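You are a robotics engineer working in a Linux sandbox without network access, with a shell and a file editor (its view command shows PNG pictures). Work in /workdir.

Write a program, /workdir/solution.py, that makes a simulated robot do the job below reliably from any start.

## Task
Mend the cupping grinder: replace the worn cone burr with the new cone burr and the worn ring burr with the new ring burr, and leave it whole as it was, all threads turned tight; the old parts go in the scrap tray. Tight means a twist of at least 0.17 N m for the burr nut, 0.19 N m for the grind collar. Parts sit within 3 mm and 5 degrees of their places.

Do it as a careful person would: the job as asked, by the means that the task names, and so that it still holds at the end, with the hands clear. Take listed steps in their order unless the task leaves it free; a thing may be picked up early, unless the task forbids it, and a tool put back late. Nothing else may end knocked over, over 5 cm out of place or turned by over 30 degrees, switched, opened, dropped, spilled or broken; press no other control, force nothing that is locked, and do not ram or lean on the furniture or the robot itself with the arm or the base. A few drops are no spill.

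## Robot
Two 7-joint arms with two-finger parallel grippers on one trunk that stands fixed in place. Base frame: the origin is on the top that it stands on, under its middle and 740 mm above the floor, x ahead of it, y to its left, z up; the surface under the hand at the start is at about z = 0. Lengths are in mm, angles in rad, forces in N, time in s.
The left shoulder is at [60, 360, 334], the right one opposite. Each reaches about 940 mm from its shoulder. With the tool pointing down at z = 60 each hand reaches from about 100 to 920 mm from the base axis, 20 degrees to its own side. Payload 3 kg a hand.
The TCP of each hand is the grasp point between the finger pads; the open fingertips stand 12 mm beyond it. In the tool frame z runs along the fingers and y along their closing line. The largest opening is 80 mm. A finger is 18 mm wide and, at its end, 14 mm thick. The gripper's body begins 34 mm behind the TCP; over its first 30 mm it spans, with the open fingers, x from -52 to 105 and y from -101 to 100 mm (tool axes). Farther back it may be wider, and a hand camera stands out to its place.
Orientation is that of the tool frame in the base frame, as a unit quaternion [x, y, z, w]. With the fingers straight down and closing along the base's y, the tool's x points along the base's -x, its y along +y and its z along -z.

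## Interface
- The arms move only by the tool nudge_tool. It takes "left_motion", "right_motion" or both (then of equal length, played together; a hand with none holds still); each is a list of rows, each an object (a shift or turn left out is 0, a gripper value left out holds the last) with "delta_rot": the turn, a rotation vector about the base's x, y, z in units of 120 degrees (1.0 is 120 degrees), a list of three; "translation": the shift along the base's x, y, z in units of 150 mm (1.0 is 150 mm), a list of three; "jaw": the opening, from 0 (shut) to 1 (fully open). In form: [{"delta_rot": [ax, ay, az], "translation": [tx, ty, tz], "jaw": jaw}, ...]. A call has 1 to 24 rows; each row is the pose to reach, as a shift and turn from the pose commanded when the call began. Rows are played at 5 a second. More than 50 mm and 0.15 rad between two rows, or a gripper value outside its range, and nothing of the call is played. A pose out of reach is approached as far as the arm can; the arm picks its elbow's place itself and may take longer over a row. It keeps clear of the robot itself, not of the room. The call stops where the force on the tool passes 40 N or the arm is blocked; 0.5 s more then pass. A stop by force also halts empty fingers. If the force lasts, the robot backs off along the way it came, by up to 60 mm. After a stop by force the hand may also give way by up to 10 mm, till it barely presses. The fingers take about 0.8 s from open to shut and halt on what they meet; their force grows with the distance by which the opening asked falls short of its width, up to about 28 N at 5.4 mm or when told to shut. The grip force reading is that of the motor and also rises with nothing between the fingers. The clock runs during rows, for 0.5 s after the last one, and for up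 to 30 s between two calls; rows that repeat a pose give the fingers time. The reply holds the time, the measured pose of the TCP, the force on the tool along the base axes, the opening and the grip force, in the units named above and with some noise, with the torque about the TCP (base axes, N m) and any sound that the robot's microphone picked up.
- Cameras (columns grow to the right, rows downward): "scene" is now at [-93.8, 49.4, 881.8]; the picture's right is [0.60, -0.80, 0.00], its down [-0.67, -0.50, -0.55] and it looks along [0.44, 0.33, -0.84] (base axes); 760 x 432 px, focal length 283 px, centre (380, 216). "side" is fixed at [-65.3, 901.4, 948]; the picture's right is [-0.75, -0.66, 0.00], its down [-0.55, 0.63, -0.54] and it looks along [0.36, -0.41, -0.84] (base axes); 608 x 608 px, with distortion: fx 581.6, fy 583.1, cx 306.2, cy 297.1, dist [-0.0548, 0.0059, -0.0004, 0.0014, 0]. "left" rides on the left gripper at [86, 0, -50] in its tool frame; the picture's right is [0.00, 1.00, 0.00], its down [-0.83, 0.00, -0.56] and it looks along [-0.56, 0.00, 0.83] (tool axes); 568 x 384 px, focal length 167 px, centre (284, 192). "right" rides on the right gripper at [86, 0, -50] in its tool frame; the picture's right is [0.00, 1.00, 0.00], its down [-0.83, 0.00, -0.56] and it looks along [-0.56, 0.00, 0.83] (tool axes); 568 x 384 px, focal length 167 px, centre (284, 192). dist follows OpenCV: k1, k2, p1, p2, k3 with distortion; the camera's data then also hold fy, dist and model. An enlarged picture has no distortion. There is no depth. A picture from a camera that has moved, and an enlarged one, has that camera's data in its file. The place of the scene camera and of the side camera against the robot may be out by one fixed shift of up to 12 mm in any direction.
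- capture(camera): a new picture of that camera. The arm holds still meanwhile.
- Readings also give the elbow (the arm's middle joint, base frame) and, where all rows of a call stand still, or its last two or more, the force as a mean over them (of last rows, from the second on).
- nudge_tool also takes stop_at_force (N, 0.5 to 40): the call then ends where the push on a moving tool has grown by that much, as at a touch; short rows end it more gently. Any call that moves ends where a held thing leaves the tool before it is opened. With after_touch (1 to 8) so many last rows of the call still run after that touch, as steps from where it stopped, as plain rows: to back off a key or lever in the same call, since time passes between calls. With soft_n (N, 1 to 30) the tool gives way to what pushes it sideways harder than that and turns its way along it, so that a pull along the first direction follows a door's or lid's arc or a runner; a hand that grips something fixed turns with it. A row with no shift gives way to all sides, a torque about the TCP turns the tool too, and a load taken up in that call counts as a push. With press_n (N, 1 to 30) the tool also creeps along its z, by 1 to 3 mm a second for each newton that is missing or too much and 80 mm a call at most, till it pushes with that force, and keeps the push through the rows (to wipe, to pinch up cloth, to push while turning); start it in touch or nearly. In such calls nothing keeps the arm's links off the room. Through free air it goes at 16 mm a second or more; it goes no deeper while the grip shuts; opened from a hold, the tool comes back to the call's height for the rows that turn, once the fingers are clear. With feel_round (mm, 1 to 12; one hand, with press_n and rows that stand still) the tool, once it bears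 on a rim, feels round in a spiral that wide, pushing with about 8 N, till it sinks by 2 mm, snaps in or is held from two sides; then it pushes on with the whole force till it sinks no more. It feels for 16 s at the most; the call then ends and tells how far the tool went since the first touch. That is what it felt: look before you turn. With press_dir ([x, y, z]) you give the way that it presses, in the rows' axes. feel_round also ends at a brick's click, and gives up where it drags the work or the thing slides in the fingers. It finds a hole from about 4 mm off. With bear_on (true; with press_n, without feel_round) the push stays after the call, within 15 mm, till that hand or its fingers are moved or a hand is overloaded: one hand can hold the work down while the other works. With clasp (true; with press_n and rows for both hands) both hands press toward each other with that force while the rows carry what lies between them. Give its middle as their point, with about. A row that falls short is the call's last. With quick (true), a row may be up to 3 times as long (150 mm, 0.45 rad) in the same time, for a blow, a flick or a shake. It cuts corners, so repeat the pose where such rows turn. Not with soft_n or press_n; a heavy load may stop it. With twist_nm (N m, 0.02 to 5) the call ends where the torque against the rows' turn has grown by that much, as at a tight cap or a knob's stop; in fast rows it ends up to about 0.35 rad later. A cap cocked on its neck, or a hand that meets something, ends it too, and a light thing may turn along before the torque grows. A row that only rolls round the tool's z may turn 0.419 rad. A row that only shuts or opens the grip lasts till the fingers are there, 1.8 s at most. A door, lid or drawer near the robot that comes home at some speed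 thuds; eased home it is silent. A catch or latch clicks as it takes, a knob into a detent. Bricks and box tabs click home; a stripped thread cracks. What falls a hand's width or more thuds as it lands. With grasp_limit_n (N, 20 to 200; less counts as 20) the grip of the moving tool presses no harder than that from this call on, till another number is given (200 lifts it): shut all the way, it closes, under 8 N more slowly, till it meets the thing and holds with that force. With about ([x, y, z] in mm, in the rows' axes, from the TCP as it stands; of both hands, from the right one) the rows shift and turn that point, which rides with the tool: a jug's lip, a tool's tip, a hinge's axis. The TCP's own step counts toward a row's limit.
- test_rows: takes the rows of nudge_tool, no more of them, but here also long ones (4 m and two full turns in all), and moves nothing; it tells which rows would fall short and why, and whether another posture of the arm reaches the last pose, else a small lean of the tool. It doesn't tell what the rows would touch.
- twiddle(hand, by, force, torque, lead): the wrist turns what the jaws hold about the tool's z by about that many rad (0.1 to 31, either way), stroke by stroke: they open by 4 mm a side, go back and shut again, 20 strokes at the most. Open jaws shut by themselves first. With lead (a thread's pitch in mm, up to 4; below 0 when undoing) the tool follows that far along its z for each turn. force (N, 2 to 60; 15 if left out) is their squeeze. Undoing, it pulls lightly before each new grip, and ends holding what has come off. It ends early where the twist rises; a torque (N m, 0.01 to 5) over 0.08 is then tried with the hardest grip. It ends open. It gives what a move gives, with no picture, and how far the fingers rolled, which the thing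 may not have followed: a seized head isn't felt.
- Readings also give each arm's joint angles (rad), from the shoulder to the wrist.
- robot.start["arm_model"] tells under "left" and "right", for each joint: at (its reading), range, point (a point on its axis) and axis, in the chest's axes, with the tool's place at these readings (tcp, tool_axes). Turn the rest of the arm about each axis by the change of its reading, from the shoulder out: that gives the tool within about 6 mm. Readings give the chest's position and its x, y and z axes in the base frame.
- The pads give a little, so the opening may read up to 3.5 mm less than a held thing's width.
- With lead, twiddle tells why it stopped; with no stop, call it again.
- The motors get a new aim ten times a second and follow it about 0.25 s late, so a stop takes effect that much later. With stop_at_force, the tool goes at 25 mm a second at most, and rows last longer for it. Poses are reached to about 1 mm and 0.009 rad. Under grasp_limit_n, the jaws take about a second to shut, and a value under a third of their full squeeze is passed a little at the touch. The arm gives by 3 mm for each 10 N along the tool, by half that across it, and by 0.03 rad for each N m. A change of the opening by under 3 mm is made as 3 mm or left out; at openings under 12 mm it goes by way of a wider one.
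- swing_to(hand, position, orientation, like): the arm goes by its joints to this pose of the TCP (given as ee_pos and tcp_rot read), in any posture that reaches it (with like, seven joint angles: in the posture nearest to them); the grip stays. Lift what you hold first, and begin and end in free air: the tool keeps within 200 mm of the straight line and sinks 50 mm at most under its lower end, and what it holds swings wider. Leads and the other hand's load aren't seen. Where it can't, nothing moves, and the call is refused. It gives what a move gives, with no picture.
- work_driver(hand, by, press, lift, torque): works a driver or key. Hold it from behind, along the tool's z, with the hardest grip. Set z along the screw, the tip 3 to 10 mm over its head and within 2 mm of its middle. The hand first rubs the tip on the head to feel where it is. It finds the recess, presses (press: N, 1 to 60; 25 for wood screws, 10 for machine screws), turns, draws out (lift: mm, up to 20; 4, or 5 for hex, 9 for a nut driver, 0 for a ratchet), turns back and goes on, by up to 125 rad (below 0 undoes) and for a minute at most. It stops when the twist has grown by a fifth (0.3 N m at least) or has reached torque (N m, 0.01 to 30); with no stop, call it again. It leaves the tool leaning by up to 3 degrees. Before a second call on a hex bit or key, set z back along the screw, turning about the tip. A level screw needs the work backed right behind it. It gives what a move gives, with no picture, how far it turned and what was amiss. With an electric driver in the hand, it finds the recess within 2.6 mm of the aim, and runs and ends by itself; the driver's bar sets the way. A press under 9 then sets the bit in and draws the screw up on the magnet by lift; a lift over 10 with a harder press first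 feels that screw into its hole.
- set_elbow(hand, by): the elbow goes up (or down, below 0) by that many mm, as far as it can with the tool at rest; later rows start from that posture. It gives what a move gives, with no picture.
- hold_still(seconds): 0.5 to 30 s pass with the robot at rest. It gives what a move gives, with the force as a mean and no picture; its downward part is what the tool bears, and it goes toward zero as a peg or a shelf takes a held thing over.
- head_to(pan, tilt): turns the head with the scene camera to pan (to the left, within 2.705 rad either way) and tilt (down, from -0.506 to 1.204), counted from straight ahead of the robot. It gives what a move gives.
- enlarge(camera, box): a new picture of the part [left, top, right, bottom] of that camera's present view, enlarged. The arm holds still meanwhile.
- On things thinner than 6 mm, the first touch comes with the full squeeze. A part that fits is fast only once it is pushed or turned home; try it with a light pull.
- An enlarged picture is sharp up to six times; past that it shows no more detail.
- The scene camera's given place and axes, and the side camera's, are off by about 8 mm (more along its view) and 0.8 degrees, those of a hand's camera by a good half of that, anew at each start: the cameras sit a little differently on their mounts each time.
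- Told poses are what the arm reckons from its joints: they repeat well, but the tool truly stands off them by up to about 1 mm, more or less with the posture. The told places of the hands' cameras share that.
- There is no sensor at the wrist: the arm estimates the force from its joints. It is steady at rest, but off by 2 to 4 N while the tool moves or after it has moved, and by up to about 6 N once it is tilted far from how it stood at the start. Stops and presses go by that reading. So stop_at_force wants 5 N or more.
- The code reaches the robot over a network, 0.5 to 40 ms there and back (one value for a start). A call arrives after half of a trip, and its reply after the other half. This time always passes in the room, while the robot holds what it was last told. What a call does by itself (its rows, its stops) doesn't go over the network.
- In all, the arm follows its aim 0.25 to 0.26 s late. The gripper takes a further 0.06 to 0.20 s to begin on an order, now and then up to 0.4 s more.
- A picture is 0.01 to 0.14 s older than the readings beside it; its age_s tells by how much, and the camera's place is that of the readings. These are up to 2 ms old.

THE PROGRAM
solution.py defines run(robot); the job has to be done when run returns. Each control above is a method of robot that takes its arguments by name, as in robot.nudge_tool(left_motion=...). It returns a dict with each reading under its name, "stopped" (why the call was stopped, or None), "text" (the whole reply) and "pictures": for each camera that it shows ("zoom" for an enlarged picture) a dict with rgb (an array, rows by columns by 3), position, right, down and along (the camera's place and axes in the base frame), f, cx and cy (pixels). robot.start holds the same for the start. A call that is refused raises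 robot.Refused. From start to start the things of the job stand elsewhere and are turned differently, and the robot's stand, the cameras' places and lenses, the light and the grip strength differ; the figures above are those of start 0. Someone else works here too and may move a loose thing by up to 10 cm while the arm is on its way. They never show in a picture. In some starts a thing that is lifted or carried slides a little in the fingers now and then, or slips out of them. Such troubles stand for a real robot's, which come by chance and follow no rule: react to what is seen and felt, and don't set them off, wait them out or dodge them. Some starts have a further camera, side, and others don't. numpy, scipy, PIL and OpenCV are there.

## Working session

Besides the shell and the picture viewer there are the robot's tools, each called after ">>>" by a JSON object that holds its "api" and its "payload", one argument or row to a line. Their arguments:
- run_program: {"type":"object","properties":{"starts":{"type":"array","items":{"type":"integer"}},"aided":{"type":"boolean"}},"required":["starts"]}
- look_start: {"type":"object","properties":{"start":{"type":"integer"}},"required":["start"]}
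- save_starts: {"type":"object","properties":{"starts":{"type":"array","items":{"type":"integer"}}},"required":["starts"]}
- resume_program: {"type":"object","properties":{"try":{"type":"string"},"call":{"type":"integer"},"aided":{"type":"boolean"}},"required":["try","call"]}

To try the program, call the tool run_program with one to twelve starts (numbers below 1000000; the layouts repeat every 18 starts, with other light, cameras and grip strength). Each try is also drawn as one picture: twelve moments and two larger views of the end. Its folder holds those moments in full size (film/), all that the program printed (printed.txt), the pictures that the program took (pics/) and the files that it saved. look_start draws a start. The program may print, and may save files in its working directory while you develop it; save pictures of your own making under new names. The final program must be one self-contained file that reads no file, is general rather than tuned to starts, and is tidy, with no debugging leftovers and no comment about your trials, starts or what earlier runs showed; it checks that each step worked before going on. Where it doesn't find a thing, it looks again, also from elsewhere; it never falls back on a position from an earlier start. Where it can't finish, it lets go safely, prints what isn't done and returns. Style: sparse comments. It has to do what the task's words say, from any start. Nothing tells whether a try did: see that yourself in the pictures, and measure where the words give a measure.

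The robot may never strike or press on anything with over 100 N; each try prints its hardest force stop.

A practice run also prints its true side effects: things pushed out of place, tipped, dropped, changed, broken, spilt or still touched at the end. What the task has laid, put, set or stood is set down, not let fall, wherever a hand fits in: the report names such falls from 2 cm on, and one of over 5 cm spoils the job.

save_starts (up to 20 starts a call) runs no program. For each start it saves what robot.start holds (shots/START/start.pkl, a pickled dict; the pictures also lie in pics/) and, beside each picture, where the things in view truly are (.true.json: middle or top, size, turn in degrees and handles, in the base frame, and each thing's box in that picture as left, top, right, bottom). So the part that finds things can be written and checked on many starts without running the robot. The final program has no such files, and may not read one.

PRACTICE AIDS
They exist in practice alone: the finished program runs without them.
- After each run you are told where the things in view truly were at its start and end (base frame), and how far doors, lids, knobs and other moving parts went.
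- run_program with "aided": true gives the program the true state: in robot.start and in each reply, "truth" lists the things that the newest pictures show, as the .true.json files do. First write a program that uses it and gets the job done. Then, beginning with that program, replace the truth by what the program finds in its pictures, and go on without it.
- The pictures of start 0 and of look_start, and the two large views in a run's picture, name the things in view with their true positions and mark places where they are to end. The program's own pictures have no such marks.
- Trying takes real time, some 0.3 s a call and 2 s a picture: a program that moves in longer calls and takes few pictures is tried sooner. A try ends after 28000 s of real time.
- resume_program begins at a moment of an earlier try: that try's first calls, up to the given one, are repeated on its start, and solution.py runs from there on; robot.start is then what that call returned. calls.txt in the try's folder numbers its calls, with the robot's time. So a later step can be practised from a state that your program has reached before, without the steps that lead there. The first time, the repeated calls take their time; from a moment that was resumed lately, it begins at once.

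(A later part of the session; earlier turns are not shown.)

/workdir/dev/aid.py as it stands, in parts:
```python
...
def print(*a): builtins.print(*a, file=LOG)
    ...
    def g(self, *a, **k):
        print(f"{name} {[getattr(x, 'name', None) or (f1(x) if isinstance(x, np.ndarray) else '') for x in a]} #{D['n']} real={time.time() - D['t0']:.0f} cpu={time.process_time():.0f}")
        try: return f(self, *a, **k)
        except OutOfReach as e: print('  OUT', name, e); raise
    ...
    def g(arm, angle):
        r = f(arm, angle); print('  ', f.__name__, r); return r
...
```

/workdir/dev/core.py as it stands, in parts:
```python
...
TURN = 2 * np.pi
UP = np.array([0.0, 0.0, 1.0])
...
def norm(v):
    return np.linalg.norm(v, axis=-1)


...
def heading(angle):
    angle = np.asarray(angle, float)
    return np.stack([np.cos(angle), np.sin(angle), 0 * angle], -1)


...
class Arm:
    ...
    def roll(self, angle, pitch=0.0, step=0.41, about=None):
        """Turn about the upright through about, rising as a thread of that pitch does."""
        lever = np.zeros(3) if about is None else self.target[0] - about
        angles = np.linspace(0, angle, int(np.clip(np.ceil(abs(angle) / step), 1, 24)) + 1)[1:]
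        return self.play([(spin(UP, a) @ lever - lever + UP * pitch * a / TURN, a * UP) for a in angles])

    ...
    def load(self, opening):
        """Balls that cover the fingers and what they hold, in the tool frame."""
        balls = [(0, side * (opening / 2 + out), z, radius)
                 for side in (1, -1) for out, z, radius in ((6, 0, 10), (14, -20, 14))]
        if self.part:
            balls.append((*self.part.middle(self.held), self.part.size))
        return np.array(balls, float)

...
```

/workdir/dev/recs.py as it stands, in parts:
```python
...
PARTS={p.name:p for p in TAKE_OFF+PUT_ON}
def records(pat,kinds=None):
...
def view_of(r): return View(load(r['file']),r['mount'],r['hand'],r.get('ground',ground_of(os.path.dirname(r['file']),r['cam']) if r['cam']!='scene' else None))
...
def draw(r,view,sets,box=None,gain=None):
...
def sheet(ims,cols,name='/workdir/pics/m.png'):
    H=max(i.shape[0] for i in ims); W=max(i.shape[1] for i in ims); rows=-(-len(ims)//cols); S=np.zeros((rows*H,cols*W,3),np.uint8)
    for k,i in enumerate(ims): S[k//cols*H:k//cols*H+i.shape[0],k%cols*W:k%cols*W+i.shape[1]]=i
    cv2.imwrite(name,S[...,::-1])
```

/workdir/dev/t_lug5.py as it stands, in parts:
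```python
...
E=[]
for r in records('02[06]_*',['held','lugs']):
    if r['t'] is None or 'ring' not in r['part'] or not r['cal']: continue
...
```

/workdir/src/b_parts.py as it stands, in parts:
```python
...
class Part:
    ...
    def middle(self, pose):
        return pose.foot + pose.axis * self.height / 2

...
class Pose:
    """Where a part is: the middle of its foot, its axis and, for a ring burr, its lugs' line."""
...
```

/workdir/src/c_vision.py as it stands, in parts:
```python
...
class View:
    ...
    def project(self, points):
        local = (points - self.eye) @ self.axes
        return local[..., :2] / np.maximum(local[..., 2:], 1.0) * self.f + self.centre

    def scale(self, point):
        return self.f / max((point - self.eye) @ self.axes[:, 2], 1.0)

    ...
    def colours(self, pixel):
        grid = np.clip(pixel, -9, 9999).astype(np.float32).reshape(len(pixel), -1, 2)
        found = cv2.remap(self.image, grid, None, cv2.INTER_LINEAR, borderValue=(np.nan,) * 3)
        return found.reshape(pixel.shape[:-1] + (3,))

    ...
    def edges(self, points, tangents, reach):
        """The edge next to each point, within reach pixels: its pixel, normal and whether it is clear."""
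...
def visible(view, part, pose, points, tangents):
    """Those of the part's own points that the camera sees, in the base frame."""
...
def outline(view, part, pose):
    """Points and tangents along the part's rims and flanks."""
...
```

```bash
cd /workdir && echo == 70; grep -v "^  #" runs/026_start70/log.txt | cut -c1-170 | sed -n '20,90p'; echo == 67;  grep -n -B12 -A14 "no room" runs/026_start67/log.txt | cut -c1-200; echo == 63; grep -B8 -A8 "STOP" runs/026_start63/log.txt | cut -c1-260;  echo == 58; grep -B8 -A8 "STOP" runs/026_start58/log.txt | cut -c1-260
```

```text
== 70
  V44 hopper lid n=9 half=20 s=0.91/0.4 got=[304.5 350.6 245.4] tilt=0 truth=[306.0 350.0 245.0] yaw=-90 tilt=0 err=[-1.5 0.6 0.4]
  MOUNT [0.28 -4.56 -4.95 -0.35 -0.39 -0.29] at=[304.78 350.31 241.00] miss=[0.4 0.2 0.2 0.2 0.3 0.4]
  V47 leaflet ('[521.7 261.5 0.0]', -102) [512.0 256.0 133.0] yaw=-99 tilt=0
search ['', '[304.8 350.3 0.0]'] #47 real=185 cpu=10
  V48 tray ('[250.8 141.0 0.0]', 80) ([249.0, 144.0, 4.0], 79.0)
  V48 new cone burr n=81 half=18 s=0.37/0.3 got=[409.9 193.3 12.5] tilt=0 truth=[49.0 661.0 11.0] yaw=-1 tilt=0 err=[360.9 -467.7 1.5]
  V49 new cone burr n=35 half=18 s=0.34/0.5 got=None truth=[49.0 661.0 11.0] yaw=-1 tilt=0 err=
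  V48 new cone burr n=79 half=18 s=0.27/0.3 got=None truth=[49.0 661.0 11.0] yaw=-1 tilt=0 err=
  V48 new ring burr n=81 half=18 s=0.25/0.3 got=None truth=[374.0 550.0 11.0] yaw=-20 tilt=0 err=
  V50 new cone burr n=81 half=18 s=0.30/0.3 got=[378.8 549.0 13.6] tilt=0 truth=[49.0 661.0 11.0] yaw=-1 tilt=0 err=[329.8 -112.0 2.6]
  V51 new cone burr n=35 half=18 s=0.44/0.5 got=None truth=[49.0 661.0 11.0] yaw=-1 tilt=0 err=
  V50 new cone burr n=77 half=18 s=0.35/0.3 got=[335.2 533.0 10.3] tilt=0 truth=[49.0 661.0 11.0] yaw=-1 tilt=0 err=[286.2 -128.0 -0.7]
  V52 new cone burr n=35 half=18 s=0.31/0.5 got=None truth=[49.0 661.0 11.0] yaw=-1 tilt=0 err=
  V50 new cone burr n=74 half=18 s=0.25/0.3 got=None truth=[49.0 661.0 11.0] yaw=-1 tilt=0 err=
  V50 new ring burr n=81 half=18 s=0.76/0.3 got=[372.1 552.3 9.1] tilt=0 truth=[374.0 550.0 11.0] yaw=-20 tilt=0 err=[-1.9 2.3 -1.9]
  V53 new ring burr n=35 half=18 s=0.80/0.5 got=[372.2 552.6 8.8] tilt=1 truth=[374.0 550.0 11.0] yaw=-20 tilt=0 err=[-1.8 2.6 -2.2]
  V53 lugs 161 truth=160.0
  V54 new cone burr n=52 half=18 s=0.35/0.3 got=[113.8 427.6 10.8] tilt=1 truth=[49.0 661.0 11.0] yaw=-1 tilt=0 err=[64.8 -233.4 -0.2]
  V55 new cone burr n=35 half=18 s=0.00/0.5 got=None truth=[49.0 661.0 11.0] yaw=-1 tilt=0 err=
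  V54 new cone burr n=51 half=18 s=0.23/0.3 got=None truth=[49.0 661.0 11.0] yaw=-1 tilt=0 err=
  V56 new cone burr n=33 half=18 s=0.26/0.3 got=None truth=[49.0 661.0 11.0] yaw=-1 tilt=0 err=
  V57 new cone burr n=1 half=18 s=0.00/0.3 got=None truth=[49.0 661.0 11.0] yaw=-1 tilt=0 err=
  V58 new cone burr n=11 half=18 s=0.00/0.3 got=None truth=[49.0 661.0 11.0] yaw=-1 tilt=0 err=
  V62 new cone burr n=26 half=18 s=0.28/0.3 got=None truth=[49.0 661.0 11.0] yaw=-1 tilt=0 err=
  V63 new cone burr n=38 half=18 s=0.28/0.3 got=None truth=[49.0 661.0 11.0] yaw=-1 tilt=0 err=
  V64 new cone burr n=13 half=18 s=0.27/0.3 got=None truth=[49.0 661.0 11.0] yaw=-1 tilt=0 err=
  V67 new cone burr n=7 half=18 s=0.41/0.3 got=[49.5 277.2 10.6] tilt=0 truth=[49.0 661.0 11.0] yaw=-1 tilt=0 err=[0.5 -383.8 -0.4]
  V68 new cone burr n=35 half=18 s=0.45/0.5 got=None truth=[49.0 661.0 11.0] yaw=-1 tilt=0 err=
  V67 new cone burr n=5 half=18 s=0.24/0.3 got=None truth=[49.0 661.0 11.0] yaw=-1 tilt=0 err=
  V69 new cone burr n=1 half=18 s=0.00/0.3 got=None truth=[49.0 661.0 11.0] yaw=-1 tilt=0 err=
  V70 new cone burr n=28 half=18 s=0.34/0.3 got=[209.5 -62.7 10.7] tilt=0 truth=[49.0 661.0 11.0] yaw=-1 tilt=0 err=[160.5 -723.7 -0.3]
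  V71 new cone burr n=35 half=18 s=0.32/0.5 got=None truth=[49.0 661.0 11.0] yaw=-1 tilt=0 err=
  V70 new cone burr n=24 half=18 s=0.30/0.3 got=None truth=[49.0 661.0 11.0] yaw=-1 tilt=0 err=
  V72 new cone burr n=1 half=18 s=0.00/0.3 got=None truth=[49.0 661.0 11.0] yaw=-1 tilt=0 err=
  V73 new cone burr n=3 half=18 s=0.00/0.3 got=None truth=[49.0 661.0 11.0] yaw=-1 tilt=0 err=
  V75 new cone burr n=2 half=18 s=0.26/0.3 got=None truth=[49.0 661.0 11.0] yaw=-1 tilt=0 err=
  V76 new cone burr n=1 half=18 s=0.29/0.3 got=None truth=[49.0 661.0 11.0] yaw=-1 tilt=0 err=
  V77 new cone burr n=50 half=18 s=0.44/0.3 got=[442.5 390.5 9.1] tilt=0 truth=[49.0 661.0 11.0] yaw=-1 tilt=0 err=[393.5 -270.5 -1.9]
  V78 new cone burr n=35 half=18 s=0.57/0.5 got=[452.9 375.8 7.7] tilt=105 truth=[49.0 661.0 11.0] yaw=-1 tilt=0 err=[403.9 -285.2 -3.3]
remove ['hopper lid'] #78 real=518 cpu=206
take ['hopper lid', ''] #78 real=518 cpu=206
  V80 hopper lid n=1 half=18 s=0.92/0.4 got=[304.3 350.0 244.8] tilt=0 truth=[306.0 350.0 245.0] yaw=-90 tilt=0 err=[-1.7 -0.0 -0.2]
  V86 held hopper lid s=0.84 moved=[0.3 0.8 -0.4] tilt=0.2 (was 0.1) err=[-0.0 1.3 -0.4] [304.0 350.0 277.0] yaw=-90 tilt=0 lug=0
lay_aside ['right', ''] #86 real=531 cpu=207
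  V90 held hopper lid s=0.89 moved=[-0.1 0.0 -0.1] tilt=0.2 (was 0.1) err=[-0.8 1.3 -0.3] [126.0 150.0 63.0] yaw=-90 tilt=0 lug=-0
set_down ['right', '[124.8 150.3 0.0]'] #90 real=616 cpu=241
  V96 hopper lid n=2 half=18 s=0.79/0.4 got=[124.2 150.6 13.9] tilt=0 truth=[125.0 151.0 14.0] yaw=-90 tilt=0 err=[-0.8 -0.4 -0.1]
remove ['bean hopper'] #96 real=631 cpu=241
take ['bean hopper', ''] #96 real=631 cpu=241
  V99 bean hopper n=1 half=18 s=0.62/0.4 got=[304.6 349.4 196.2] tilt=0 truth=[306.0 350.0 196.0] yaw=-90 tilt=0 err=[-1.4 -0.6 0.2]
  V105 held bean hopper s=0.66 moved=[0.8 0.3 -0.2] tilt=0.5 (was 0.1) err=[0.9 1.7 0.4] [306.0 349.0 233.0] yaw=-89 tilt=0 lug=0
lay_aside ['right', ''] #105 real=651 cpu=242
  V108 held bean hopper s=0.69 moved=[-0.2 -0.1 0.5] tilt=0.4 (was 0.1) err=[0.8 2.0 0.5] [167.0 251.0 92.0] yaw=-89 tilt=0 lug=-0
set_down ['right', '[164.8 250.3 0.0]'] #108 real=922 cpu=389
  OUT set_down the right hand fell short
  TROUBLE there is no room for the bean hopper
recover ['bean hopper'] #110 real=1049 cpu=508
lay_aside ['right', ''] #111 real=1094 cpu=508
  V113 held bean hopper s=0.66 moved=[-0.8 -0.3 -0.1] tilt=0.5 (was 0.6) err=[-0.3 0.7 -0.1] [184.0 191.0 92.0] yaw=16 tilt=0 lug=105
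set_down ['right', '[184.8 190.3 0.0]'] #113 real=1188 cpu=552
  V119 bean hopper n=35 half=18 s=0.63/0.4 got=[184.8 190.6 41.7] tilt=0 truth=[185.0 191.0 42.0] yaw=16 tilt=0 err=[-0.2 -0.4 -0.3]
remove ['bean hopper'] #119 real=1198 cpu=553
remove ['grind collar'] #119 real=1198 cpu=553
take ['grind collar', ''] #119 real=1198 cpu=553
  V122 grind collar n=1 half=18 s=0.65/0.4 got=[305.7 349.8 144.7] tilt=1 truth=[306.0 350.0 144.0] yaw=-90 tilt=0 err=[-0.3 -0.2 0.7]
unscrew ['right', 'grind collar', '[305.4 349.7 123.0]'] #127 real=1216 cpu=553
  V152 held grind collar s=0.65 moved=[0.4 -0.1 -0.4] tilt=0.4 (was 0.2) err=[0.4 -0.9 -0.2] [305.0 350.0 211.0] yaw=-27 tilt=0 lug=-68
lay_aside ['right', ''] #152 real=1303 cpu=554
  TROUBLE there is no room for the grind collar
recover ['grind collar'] #152 real=1371 cpu=616
lay_aside ['right', ''] #153 real=1421 cpu=616
== 67
259-  #224 t=364 r n11 d=[0.0 0.0 0.8] rz=4.23 p=[256.0 50.3 171.8] yaw=-2.50 tilt=0.00 F=[-6.0 -5.2 5.3] Tz=0.09 o=21.9 g=27 m=0.49  
260-  #225 t=365 r n4 d=[0.0 0.0 4.0] rz=0.00 p=[255.4 49.8 173.3] yaw=-2.50 tilt=0.00 F=[1.2 10.0 -15.9] Tz=0.00 o=21.8 g=27 m=0.49  
261-  #226 t=366 r n1 d=[-0.0 -0.0 -4.0] rz=0.00 p=[255.6 50.1 173.0] yaw=-2.50 tilt=0.00 F=[-8.7 -8.8 11.2] Tz=-0.02 o=21.8 g=27 m=0.50  
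262-  #227 t=368 r n2 d=[0.0 0.0 0.0] rz=0.00 jaw=36 p=[255.6 50.1 172.9] yaw=-2.49 tilt=0.00 F=[-1.2 1.0 -0.7] Tz=-0.12 o=35.9 g=0 m=0.50  
263-  #228 t=371 r n11 d=[0.0 0.0 0.0] rz=-4.47 p=[256.1 50.2 171.5] yaw=-0.70 tilt=0.00 F=[-0.4 -0.3 -0.5] Tz=0.21 o=35.9 g=0 m=0.59  
264-  #229 t=372 r n1 d=[0.0 0.0 0.0] rz=-0.01 p=[256.0 50.5 171.5] yaw=-0.70 tilt=0.00 F=[-0.7 -0.3 -0.6] Tz=0.18 o=35.9 g=0 m=0.59  
265-  #230 t=373 r n2 d=[0.0 0.0 0.0] rz=0.00 jaw=0 p=[256.0 50.4 171.5] yaw=-0.70 tilt=0.00 F=[-0.7 -0.5 -0.8] Tz=0.16 o=22.3 g=27 m=0.59  
266-  #231 t=376 r n11 d=[0.0 0.0 0.9] rz=4.41 p=[256.1 50.1 172.4] yaw=-2.57 tilt=0.00 F=[-0.7 -0.7 0.5] Tz=0.02 o=22.3 g=27 m=0.49  
267-  #232 t=377 r n4 d=[0.0 0.0 4.0] rz=0.00 p=[256.5 50.5 176.6] yaw=-2.58 tilt=0.00 F=[-0.6 0.2 -0.9] Tz=-0.15 o=22.3 g=27 m=0.50  
268-  #233 t=378 r n2 d=[0.0 0.0 23.7] rz=0.00 p=[256.2 50.4 200.9] yaw=-2.58 tilt=0.00 F=[-0.5 0.5 -1.2] Tz=0.01 o=22.3 g=27 m=0.52  
269-  V234 held burr nut s=0.96 moved=[0.3 0.5 -0.1] tilt=0.1 (was 0.2) err=[-0.3 -0.3 0.3] [257.0 50.0 195.0] yaw=141 tilt=0 lug=-123
270-lay_aside ['right', ''] #234 real=724 cpu=35
271:  TROUBLE there is no room for the burr nut
272-recover ['burr nut'] #234 real=748 cpu=43
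273-  #235 t=388 r n5 d=[0.0 0.0 50.0] rz=0.00 p=[255.5 50.1 250.7] yaw=-2.58 tilt=0.00 F=[-1.3 1.3 -0.7] Tz=-0.01 o=22.3 g=27 m=0.57  
274-lay_aside ['right', ''] #235 real=761 cpu=43
275-  #236 t=392 r swing e=[-0.2 0.0 0.0] dq=0.07 p=[205.9 -52.7 400.0] yaw=-2.58 tilt=0.00 F=[-0.9 0.2 -0.5] Tz=-0.10 o=22.3 g=27 m=0.52  
276-  #237 t=394 r swing e=[-0.4 -0.3 0.2] dq=0.03 p=[443.3 -43.3 398.6] yaw=2.49 tilt=0.94 F=[-3.4 0.8 0.2] Tz=-0.24 o=22.3 g=27 m=0.46  
277-  #237 REFUSED r [443.3 -43.3 398.6]->[415.1 -331.1 211.7] q=[0.11 -0.52 0.54 2.57 1.50 0.54 -3.04]->[-0.21 -0.20 0.56 2.63 2.59 -0.30 -3.07] burr nut
278-  #238 t=396 r swing e=[-0.1 -0.5 -0.3] dq=0.01 p=[504.7 -202.6 316.4] yaw=1.41 tilt=0.90 F=[-2.0 1.9 0.3] Tz=-0.06 o=22.3 g=27 m=0.43  
279-  #239 t=397 r swing e=[-0.5 0.2 -0.1] dq=0.12 p=[414.6 -330.9 211.6] yaw=0.72 tilt=0.49 F=[-2.3 0.6 -0.3] Tz=0.09 o=22.3 g=27 m=0.26  
280-  #240 t=399 r swing e=[0.3 0.1 0.4] dq=0.07 p=[317.2 -309.9 63.6] yaw=0.79 tilt=0.00 F=[-1.2 0.7 1.5] Tz=0.10 o=22.3 g=27 m=0.27  
281-  V241 held burr nut s=0.93 moved=[-0.2 -0.7 0.2] tilt=0.2 (was 0.1) err=[-0.2 -0.3 -0.2] [317.0 -310.0 57.0] yaw=-26 tilt=0 lug=70
282-set_down ['right', '[316.3 -310.0 0.0]'] #241 real=787 cpu=46
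283-  #242 t=400 r n1 d=[-0.8 0.2 -24.8] rz=0.00 p=[315.6 -310.3 38.7] yaw=0.78 tilt=0.00 F=[-0.1 0.6 0.2] Tz=0.28 o=22.3 g=27 m=0.34  
284-  #243 t=402 r n6 d=[0.0 0.0 -21.0] rz=0.00 stop_=7 p=[316.5 -309.9 17.5] yaw=0.78 tilt=0.01 F=[-0.7 -0.4 1.0] Tz=0.31 o=22.3 g=27 m=0.39  
285-  #244 t=403 r n6 d=[0.0 0.0 -12.0] rz=0.00 stop_=7 p=[316.6 -310.0 13.1] yaw=0.78 tilt=0.01 F=[-0.9 0.7 0.8] Tz=0.13 o=22.3 g=27 m=0.39 TOUCH 
== 63
  #51 t=73 l swing e=[0.1 -0.4 -0.3] dq=0.03 p=[330.6 65.1 519.7] yaw=0.49 tilt=0.00 F=[0.8 0.1 -0.7] Tz=-0.20 o=21.1 g=33 m=0.61  
  #52 t=75 l swing e=[0.6 -0.3 0.9] dq=0.04 p=[383.2 73.0 270.1] yaw=0.58 tilt=0.54 F=[1.1 0.2 2.8] Tz=-0.20 o=21.1 g=33 m=0.89  
  #53 t=78 l swing e=[-0.0 -0.7 0.2] dq=0.04 p=[432.2 106.7 400.2] yaw=0.78 tilt=0.00 F=[0.6 -0.1 1.4] Tz=-0.14 o=21.1 g=33 m=0.44  
  #54 t=79 l swing e=[0.3 0.4 -0.3] dq=0.03 p=[356.3 159.5 195.2] yaw=0.78 tilt=0.00 F=[2.8 -0.6 1.0] Tz=-0.01 o=21.1 g=33 m=0.23  
  #55 t=81 l swing e=[0.6 0.5 -0.3] dq=0.04 p=[356.6 159.6 75.1] yaw=0.78 tilt=0.00 F=[0.5 0.6 0.9] Tz=-0.14 o=21.1 g=33 m=0.26  
  V56 held hopper lid s=0.89 moved=[0.9 -0.4 -0.1] tilt=0.4 (was 0.3) err=[0.2 -1.2 -0.0] [356.0 160.0 64.0] yaw=-45 tilt=0 lug=45
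set_down ['left', '[356.5 159.3 0.0]'] #56 real=196 cpu=10
  #57 t=82 l n1 d=[0.4 0.8 -25.1] rz=0.00 p=[356.8 159.7 50.1] yaw=0.78 tilt=0.00 F=[1.1 -0.3 -0.6] Tz=-0.14 o=21.1 g=33 m=0.30  
  #58 t=84 l n6 d=[0.0 0.0 -21.0] rz=0.00 stop_=7 p=[348.2 166.0 48.0] yaw=0.79 tilt=0.01 F=[1.6 0.6 -0.4] Tz=-0.25 o=21.1 g=33 m=0.28 STOP stopped in row 4 (left hand): the arm was blocked (forearm on something outside); the commanded pose is now the measured
  #59 t=85 l n1 d=[8.2 -6.1 27.3] rz=-0.00 p=[356.8 160.3 75.4] yaw=0.78 tilt=0.00 F=[-1.2 1.3 0.6] Tz=-0.15 o=21.1 g=33 m=0.25  hardest press of base, trunk or arm so far: 44 N
  #60 t=90 l swing e=[-0.1 0.1 0.0] dq=0.01 p=[392.6 290.2 400.0] yaw=0.79 tilt=0.01 F=[1.2 -0.9 0.7] Tz=-0.31 o=21.1 g=33 m=0.50  hardest press of base, trunk or arm so far: 44 N
  #61 t=92 l swing e=[-0.3 -0.3 -0.5] dq=0.02 p=[536.0 259.5 124.8] yaw=0.78 tilt=0.00 F=[1.5 -0.2 0.0] Tz=-0.19 o=21.1 g=33 m=0.59  hardest press of base, trunk or arm so far: 44 N
  #62 t=93 l swing e=[0.3 0.2 0.1] dq=0.02 p=[536.6 260.0 75.4] yaw=0.78 tilt=0.00 F=[0.7 0.2 1.5] Tz=-0.05 o=21.1 g=33 m=0.61  hardest press of base, trunk or arm so far: 44 N
  V63 held hopper lid s=0.86 moved=[0.1 0.1 0.3] tilt=0.1 (was 0.1) err=[0.0 -0.7 -0.0] [536.0 260.0 64.0] yaw=-45 tilt=0 lug=45
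set_down ['left', '[536.5 259.3 0.0]'] #63 real=229 cpu=11
  #64 t=94 l n1 d=[0.3 0.1 -24.7] rz=0.00 p=[536.4 260.0 50.3] yaw=0.78 tilt=0.00 F=[0.7 2.3 -0.5] Tz=-0.15 o=21.1 g=33 m=0.63  hardest press of base, trunk or arm so far: 44 N
  #65 t=96 l n6 d=[0.0 0.0 -21.0] rz=0.00 stop_=7 p=[536.7 260.2 29.3] yaw=0.78 tilt=0.00 F=[-0.4 -0.1 1.0] Tz=-0.13 o=21.1 g=33 m=0.65  hardest press of base, trunk or arm so far: 44 N
== 58
  #349 t=506 l n1 d=[0.0 0.0 0.0] rz=-0.13 p=[356.2 99.9 164.2] yaw=0.90 tilt=0.01 F=[-5.2 -0.1 1.9] Tz=0.27 o=21.7 g=45 m=0.30  
  #350 t=506 l n1 d=[0.0 0.0 0.0] rz=-0.13 p=[355.8 99.4 164.3] yaw=0.77 tilt=0.00 F=[-2.2 -1.7 0.2] Tz=0.22 o=22.0 g=45 m=0.30  
  #351 t=507 l n1 d=[0.0 0.0 0.0] rz=-0.13 p=[356.1 99.8 164.3] yaw=0.63 tilt=0.00 F=[-2.6 1.5 -0.4] Tz=0.35 o=22.0 g=45 m=0.30  
  #352 t=508 l n1 d=[0.0 0.0 0.0] rz=-0.13 p=[355.9 99.7 164.3] yaw=0.50 tilt=0.00 F=[-2.7 0.6 -0.1] Tz=0.06 o=22.0 g=45 m=0.30  
  #353 t=508 l n1 d=[0.0 0.0 0.0] rz=-0.13 p=[356.2 99.9 164.2] yaw=0.37 tilt=0.00 F=[-2.0 0.9 -0.8] Tz=0.27 o=21.7 g=45 m=0.30  
  #354 t=509 l n1 d=[0.0 0.0 0.0] rz=-0.13 p=[355.9 99.8 164.2] yaw=0.25 tilt=0.00 F=[-3.8 -0.1 0.2] Tz=0.27 o=22.0 g=46 m=0.30  
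  #355 t=510 l n1 d=[0.0 0.0 0.0] rz=-0.13 p=[356.5 100.1 164.1] yaw=0.11 tilt=0.00 F=[0.3 1.3 -0.1] Tz=0.04 o=22.0 g=45 m=0.30  
  #356 t=511 l n1 d=[0.0 0.0 0.0] rz=-0.13 p=[356.1 100.1 164.2] yaw=-0.02 tilt=0.01 F=[0.0 2.6 0.0] Tz=0.08 o=22.0 g=45 m=0.30  
  #357 t=513 l n9 d=[0.0 0.0 -0.5] rz=-2.46 p=[355.8 99.6 164.2] yaw=-2.30 tilt=0.00 F=[-2.4 2.9 2.3] Tz=0.15 o=21.7 g=45 m=0.29 STOP stopped in row 9 (left hand): the force on the tool passed its limit at 40 N (the readings are from after the stop); the 
   nut_stays True
  #358 t=514 l n2 d=[0.0 0.0 0.0] rz=0.00 jaw=36 p=[355.9 99.5 164.3] yaw=-2.31 tilt=0.00 F=[0.4 0.3 -0.7] Tz=-0.03 o=35.7 g=0 m=0.29  
  #359 t=516 l n9 d=[0.0 0.0 0.0] rz=3.32 p=[356.3 99.8 164.1] yaw=1.03 tilt=0.00 F=[0.6 -1.9 -0.3] Tz=-0.06 o=35.7 g=0 m=0.30  
  #360 t=517 l n1 d=[0.6 -0.2 0.3] rz=0.00 p=[356.2 99.7 164.0] yaw=1.02 tilt=0.00 F=[0.8 -1.5 -0.1] Tz=-0.05 o=35.7 g=0 m=0.30  
  #361 t=518 l n2 d=[0.0 0.0 0.0] rz=0.00 jaw=0 p=[356.1 99.7 165.1] yaw=1.02 tilt=0.00 F=[-0.3 -0.5 0.1] Tz=-0.04 o=22.0 g=45 m=0.30  
  #362 t=519 l n1 d=[0.0 0.0 0.0] rz=-0.13 p=[356.1 99.8 165.3] yaw=0.90 tilt=0.00 F=[-2.7 1.3 3.3] Tz=0.10 o=21.7 g=45 m=0.30  
  #363 t=520 l n1 d=[0.0 0.0 0.0] rz=-0.13 p=[356.2 99.9 165.4] yaw=0.78 tilt=0.00 F=[0.1 1.1 0.7] Tz=0.48 o=21.7 g=45 m=0.30  
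  #364 t=521 l n1 d=[0.0 0.0 0.0] rz=-0.13 p=[356.1 99.9 165.3] yaw=0.65 tilt=0.00 F=[-3.4 2.2 3.5] Tz=0.35 o=22.0 g=45 m=0.30  
```

```bash
cd /workdir && cat > dev/t_sup.py <<'P'
from recs import *
rows=[]
for r in records('02[06]_*',['part']):
    if not r.get('got') or r['cam']=='scene' or 'places' not in r and r['run'][:3]=='026': continue
    p=PARTS[r['part']]; g=Pose(*r['got']); t=r['t'] or r['known'].get(r['part'])
    ok=t is not None and norm(p.middle(g)-t['centre'])<7
    v=view_of(r); pts,tan=outline(v,p,g)
    if len(pts)<8: continue
    sc=v.scale(pts[0]); slack=max(1,.3*sc); px,nrm,clear=v.edges(pts,tan,slack); q=v.project(pts); s=clear*np.exp(-(norm(px-q)/slack)**2)
    round_ = heading(np.arange(24) * TURN / 24)
    P=np.concatenate([radius * round_ + height * UP for radius, height in (p.section + np.roll(p.section, 1, 0)) / 2])
    c=v.colours(v.project(visible(v,p,g,P,P)[0])); c=(c[~np.isnan(c[:,0])]+6)/(v.ground+6)
    rows.append(dict(run=r['run'],n=r['n'],part=r['part'],ok=ok,tilt=g.tilt,sc=sc,q=q,nrm=nrm,s=s,c=c,size=p.size,mid=v.project(p.middle(g)),need=r.get('need'),grinder=bool(g.on_grinder)))
pickle.dump(rows,open('/tmp/sup.pkl','wb')); print(len(rows),sum(x['ok'] for x in rows))
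P
cat > dev/t_sup2.py <<'P'
from recs import *
rows=pickle.load(open('/tmp/sup.pkl','rb'))
def w(x,k=0.12): return 1/KDTree(x['q']).query_ball_point(x['q'],k*x['size']*x['sc'],return_length=True)
def plain(x): return x['s'].mean()
def dedupe(x): return np.average(x['s'],weights=w(x))
def ways(x):
    W=w(x); a=np.arctan2(x['nrm'][:,1],x['nrm'][:,0])
    return min(np.average(x['s'],weights=W*np.cos(a-b)**4+1e-9) for b in np.arange(8)*np.pi/8)
def sides(x):
    W=w(x); d=x['q']-x['q'].mean(0); a=np.arctan2(d[:,1],d[:,0])
    return min(np.average(x['s'],weights=W*(1+np.cos(a-b))+1e-9) for b in np.arange(8)*np.pi/4)
def both(x): return (ways(x)+sides(x))/2
for f in (plain,dedupe,ways,sides,both):
    print(f.__name__)
    for lab,sel in (('true near',lambda x:x['ok'] and x['sc']>2.6),('true far',lambda x:x['ok'] and x['sc']<=2.6 and x['need']!=0.3),('true wide',lambda x:x['ok'] and x['need']==0.3),('false up',lambda x:not x['ok'] and x['tilt']<.5),('false lying',lambda x:not x['ok'] and x['tilt']>.5)):
        a=np.array([f(x) for x in rows if sel(x)]); print('   ',lab,len(a),np.percentile(a,[0,2,10,50,90,98,100]))
P
cd dev; python3 t_sup.py; python3 t_sup2.py
```

```text
766 623
plain
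    true near 486 [0.5  0.56 0.61 0.69 0.89 0.92 0.94]
    true far 113 [0.59 0.61 0.65 0.86 0.9  0.92 0.94]
    true wide 24 [0.45 0.5  0.61 0.72 0.78 0.83 0.85]
    false up 65 [0.3  0.31 0.32 0.37 0.83 0.89 0.9 ]
    false lying 78 [0.32 0.33 0.38 0.55 0.69 0.71 0.72]
dedupe
    true near 486 [0.47 0.53 0.57 0.67 0.91 0.93 0.96]
    true far 113 [0.51 0.54 0.58 0.87 0.91 0.92 0.94]
    true wide 24 [0.44 0.49 0.58 0.73 0.82 0.88 0.9 ]
    false up 65 [0.17 0.21 0.26 0.33 0.85 0.9  0.9 ]
    false lying 78 [0.26 0.29 0.31 0.38 0.46 0.5  0.56]
ways
    true near 486 [0.36 0.4  0.44 0.62 0.86 0.91 0.94]
    true far 113 [0.38 0.42 0.5  0.8  0.87 0.9  0.92]
    true wide 24 [0.39 0.39 0.49 0.68 0.78 0.84 0.86]
    false up 65 [0.08 0.11 0.15 0.27 0.79 0.83 0.84]
    false lying 78 [0.   0.   0.01 0.21 0.37 0.44 0.54]
sides
    true near 486 [0.37 0.43 0.5  0.64 0.85 0.9  0.94]
    true far 113 [0.37 0.4  0.43 0.77 0.85 0.89 0.9 ]
    true wide 24 [0.33 0.35 0.54 0.66 0.78 0.85 0.88]
    false up 65 [0.08 0.1  0.17 0.29 0.78 0.82 0.83]
    false lying 78 [0.12 0.12 0.16 0.23 0.35 0.41 0.44]
both
    true near 486 [0.39 0.43 0.48 0.61 0.86 0.9  0.94]
    true far 113 [0.39 0.42 0.47 0.78 0.86 0.89 0.91]
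    true wide 24 [0.36 0.37 0.52 0.68 0.78 0.84 0.87]
    false up 65 [0.11 0.11 0.18 0.28 0.78 0.83 0.83]
    false lying 78 [0.06 0.07 0.09 0.21 0.36 0.4  0.49]
```

```bash
cd /workdir && cat >> dev/t_sup2.py <<'P'
print()
for name in PARTS:
    for lab,sel in (('T table',lambda x:x['ok'] and not x['grinder']),('T grind',lambda x:x['ok'] and x['grinder']),('F',lambda x:not x['ok'] and (x['tilt']>.5 or plain(x)<.7))):
        X=[x for x in rows if x['part']==name and sel(x)]
        if not X: continue
        pc=lambda f: np.percentile([f(x) for x in X],[0,10,90,100])
        print(f'{name:15s}{lab:8s}{len(X):4d}',pc(dedupe),pc(sides),'R/G',pc(lambda x:np.median(x['c'][:,0]/x['c'][:,1])),'G/B',pc(lambda x:np.median(x['c'][:,1]/x['c'][:,2])),'lum',pc(lambda x:np.median(x['c'].mean(1))))
P
cd dev; python3 t_sup2.py | tail -24
```

```text
    false lying 78 [0.06 0.07 0.09 0.21 0.36 0.4  0.49]

hopper lid     T table   19 [0.82 0.86 0.91 0.96] [0.7  0.75 0.88 0.94] R/G [1.11 1.14 1.25 1.26] G/B [0.98 1.   1.15 1.15] lum [0.24 0.27 0.35 0.39]
hopper lid     T grind  153 [0.82 0.85 0.92 0.94] [0.71 0.76 0.88 0.91] R/G [1.09 1.17 1.25 1.28] G/B [0.99 1.03 1.13 1.19] lum [0.26 0.29 0.36 0.47]
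bean hopper    T table   17 [0.52 0.55 0.61 0.64] [0.37 0.38 0.47 0.51] R/G [1.11 1.12 1.15 1.16] G/B [1.07 1.08 1.14 1.16] lum [0.5  0.53 0.6  0.65]
bean hopper    T grind   17 [0.51 0.52 0.61 0.68] [0.39 0.4  0.46 0.52] R/G [1.14 1.15 1.19 1.19] G/B [1.12 1.13 1.18 1.2 ] lum [0.5  0.54 0.64 0.65]
grind collar   T table   15 [0.57 0.58 0.69 0.72] [0.49 0.52 0.67 0.72] R/G [1.   1.   1.02 1.02] G/B [0.95 0.96 1.   1.01] lum [0.18 0.2  0.27 0.28]
grind collar   T grind   17 [0.47 0.48 0.6  0.64] [0.39 0.4  0.53 0.56] R/G [1.01 1.02 1.03 1.05] G/B [0.97 0.98 1.04 1.05] lum [0.17 0.18 0.23 0.25]
grind collar   F          2 [0.31 0.33 0.47 0.49] [0.24 0.24 0.28 0.28] R/G [0.99 0.99 0.99 0.99] G/B [0.97 0.97 0.97 0.97] lum [0.27 0.28 0.41 0.42]
worn ring burr T table   10 [0.83 0.85 0.87 0.87] [0.75 0.79 0.83 0.84] R/G [1.34 1.35 1.39 1.4 ] G/B [1.21 1.21 1.24 1.25] lum [0.27 0.27 0.34 0.38]
worn ring burr T grind   20 [0.52 0.55 0.63 0.66] [0.51 0.51 0.59 0.61] R/G [1.27 1.28 1.34 1.35] G/B [1.17 1.19 1.28 1.32] lum [0.25 0.26 0.33 0.38]
worn ring burr F          8 [0.3  0.3  0.43 0.44] [0.19 0.2  0.27 0.3 ] R/G [1.41 1.51 2.25 2.32] G/B [0.98 0.99 1.01 1.02] lum [0.63 0.64 0.74 0.78]
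burr nut       T table   20 [0.84 0.86 0.91 0.91] [0.74 0.8  0.88 0.89] R/G [1.24 1.28 1.32 1.33] G/B [2.25 2.38 2.62 2.7 ] lum [0.39 0.48 0.7  0.79]
burr nut       T grind   20 [0.8  0.8  0.85 0.89] [0.7  0.73 0.82 0.85] R/G [1.25 1.27 1.31 1.31] G/B [2.13 2.18 2.32 2.47] lum [0.52 0.57 0.77 0.8 ]
burr nut       F          5 [0.33 0.36 0.46 0.47] [0.22 0.24 0.38 0.38] R/G [1.59 1.59 2.21 2.25] G/B [0.98 0.99 1.02 1.02] lum [0.59 0.61 0.68 0.68]
worn cone burr T table   10 [0.73 0.81 0.9  0.91] [0.55 0.75 0.89 0.89] R/G [1.35 1.36 1.4  1.41] G/B [1.16 1.16 1.27 1.3 ] lum [0.32 0.33 0.5  0.53]
worn cone burr T grind   10 [0.72 0.72 0.81 0.81] [0.59 0.61 0.69 0.71] R/G [1.26 1.28 1.33 1.33] G/B [1.14 1.17 1.23 1.24] lum [0.28 0.3  0.36 0.36]
worn cone burr F         29 [0.26 0.3  0.44 0.56] [0.13 0.19 0.38 0.44] R/G [1.1  1.14 2.16 2.28] G/B [0.97 0.98 1.26 2.22] lum [0.56 0.57 0.8  0.91]
new cone burr  T table   49 [0.57 0.64 0.9  0.93] [0.53 0.59 0.88 0.91] R/G [0.95 0.96 1.   1.01] G/B [0.9  0.91 1.01 1.02] lum [0.56 0.63 0.94 0.99]
new cone burr  T grind   10 [0.76 0.76 0.81 0.82] [0.65 0.67 0.73 0.73] R/G [0.99 0.99 1.01 1.02] G/B [0.96 0.97 1.01 1.05] lum [0.68 0.69 0.8  0.81]
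new cone burr  F         51 [0.25 0.28 0.4  0.49] [0.14 0.19 0.36 0.47] R/G [0.95 0.96 1.   1.02] G/B [0.92 0.94 0.97 1.06] lum [0.57 0.74 1.3  1.35]
new ring burr  T table   58 [0.44 0.73 0.84 0.88] [0.33 0.66 0.79 0.83] R/G [0.94 0.95 1.   1.01] G/B [0.88 0.92 1.   1.06] lum [0.52 0.6  0.94 1.37]
new ring burr  T grind  178 [0.53 0.56 0.66 0.72] [0.44 0.5  0.63 0.67] R/G [0.99 1.   1.02 1.03] G/B [0.96 0.98 1.02 1.08] lum [0.48 0.53 0.66 0.75]
new ring burr  F         40 [0.17 0.26 0.45 0.51] [0.08 0.12 0.28 0.33] R/G [0.95 0.96 1.02 1.82] G/B [0.92 0.93 1.02 1.03] lum [0.2  0.4  0.94 1.2 ]
```

```bash
cd /workdir && cat > dev/t_show2.py <<'P'
from recs import *
import sys
ims=[];done=set();name=sys.argv[2];lo,hi=map(int,sys.argv[3:5])
for r in records(sys.argv[1],['part']):
    if lo<=r['n']<=hi and r['part']==name and r['need']==0.3 and r['n'] not in done:
        v=view_of(r); t=r['t'] or r['known'].get(name); done.add(r['n'])
        ims.append(cv2.resize(draw(r,v,[(r['places'],(0,255,0)),(np.array(t['centre'])+20*heading(np.arange(40)*TURN/40),(255,0,255))]),None,fx=.75,fy=.75))
sheet(ims[:16],4)
P
cd dev; python3 t_show2.py 026_start70 "new cone burr" 47 78; grep "^  #" ../runs/026_start70/log.txt | awk -F'#' '$2+0>=45 && $2+0<=78' | cut -c1-150
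```

```text
  #45 t=80 r swing e=[-0.0 0.1 0.2] dq=0.02 p=[473.0 172.9 396.6] yaw=1.36 tilt=0.58 F=[3.6 -3.2 1.0] Tz=-0.08 o=80.0 g=0 m=0.18  
  #46 t=83 r swing e=[-0.4 -0.2 -0.2] dq=0.09 p=[304.4 350.1 384.8] yaw=0.40 tilt=0.00 F=[4.0 -2.5 2.2] Tz=-0.01 o=80.0 g=0 m=0.52  
  #58 REFUSED r [304.4 350.1 384.8]->[282.0 344.1 360.0] q=[-2.34 -1.13 -1.67 0.69 -1.21 1.84 1.11]->[-2.49 -1.14 -1.63 0.96 -1.18 1.77 -2.74] None
  #59 t=92 r swing e=[-0.1 0.4 -0.2] dq=0.01 p=[293.7 349.4 372.5] yaw=2.39 tilt=0.01 F=[1.5 -2.9 2.5] Tz=0.10 o=80.0 g=0 m=0.45  
  #59 REFUSED r [293.7 349.4 372.5]->[282.0 344.1 360.0] q=[-2.41 -1.13 -1.66 0.82 -1.19 1.80 -0.81]->[-2.49 -1.14 -1.63 0.96 -1.18 1.77 -2.74] None
  #60 t=94 r swing e=[-0.4 -0.0 -0.7] dq=0.01 p=[287.7 347.2 364.9] yaw=-2.90 tilt=0.00 F=[2.1 -3.4 3.3] Tz=0.17 o=80.0 g=0 m=0.41  
  #60 REFUSED r [287.7 347.2 364.9]->[282.0 344.1 360.0] q=[-2.45 -1.13 -1.66 0.90 -1.18 1.77 -1.77]->[-2.49 -1.14 -1.63 0.96 -1.18 1.77 -2.74] None
  #61 t=96 r n10 d=[-5.4 -3.6 -5.1] rz=0.99 p=[284.3 344.2 360.8] yaw=-2.13 tilt=0.00 F=[2.3 -2.0 3.0] Tz=-0.03 o=80.0 g=0 m=0.38  right hand out of r
  #65 t=103 r swing e=[-0.1 -0.4 -0.3] dq=0.03 p=[396.8 320.4 499.8] yaw=-2.72 tilt=0.48 F=[0.5 -2.8 1.8] Tz=-0.14 o=80.0 g=0 m=0.20  
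  #66 t=104 r swing e=[0.6 -0.4 -0.3] dq=0.03 p=[292.5 234.5 359.7] yaw=-2.23 tilt=0.01 F=[2.1 -2.4 2.7] Tz=0.04 o=80.0 g=0 m=0.36  
  #74 t=120 r swing e=[-0.4 0.3 -0.6] dq=0.02 p=[403.9 318.8 359.4] yaw=1.25 tilt=0.00 F=[3.6 -3.1 2.7] Tz=-0.05 o=80.0 g=0 m=0.45  
```

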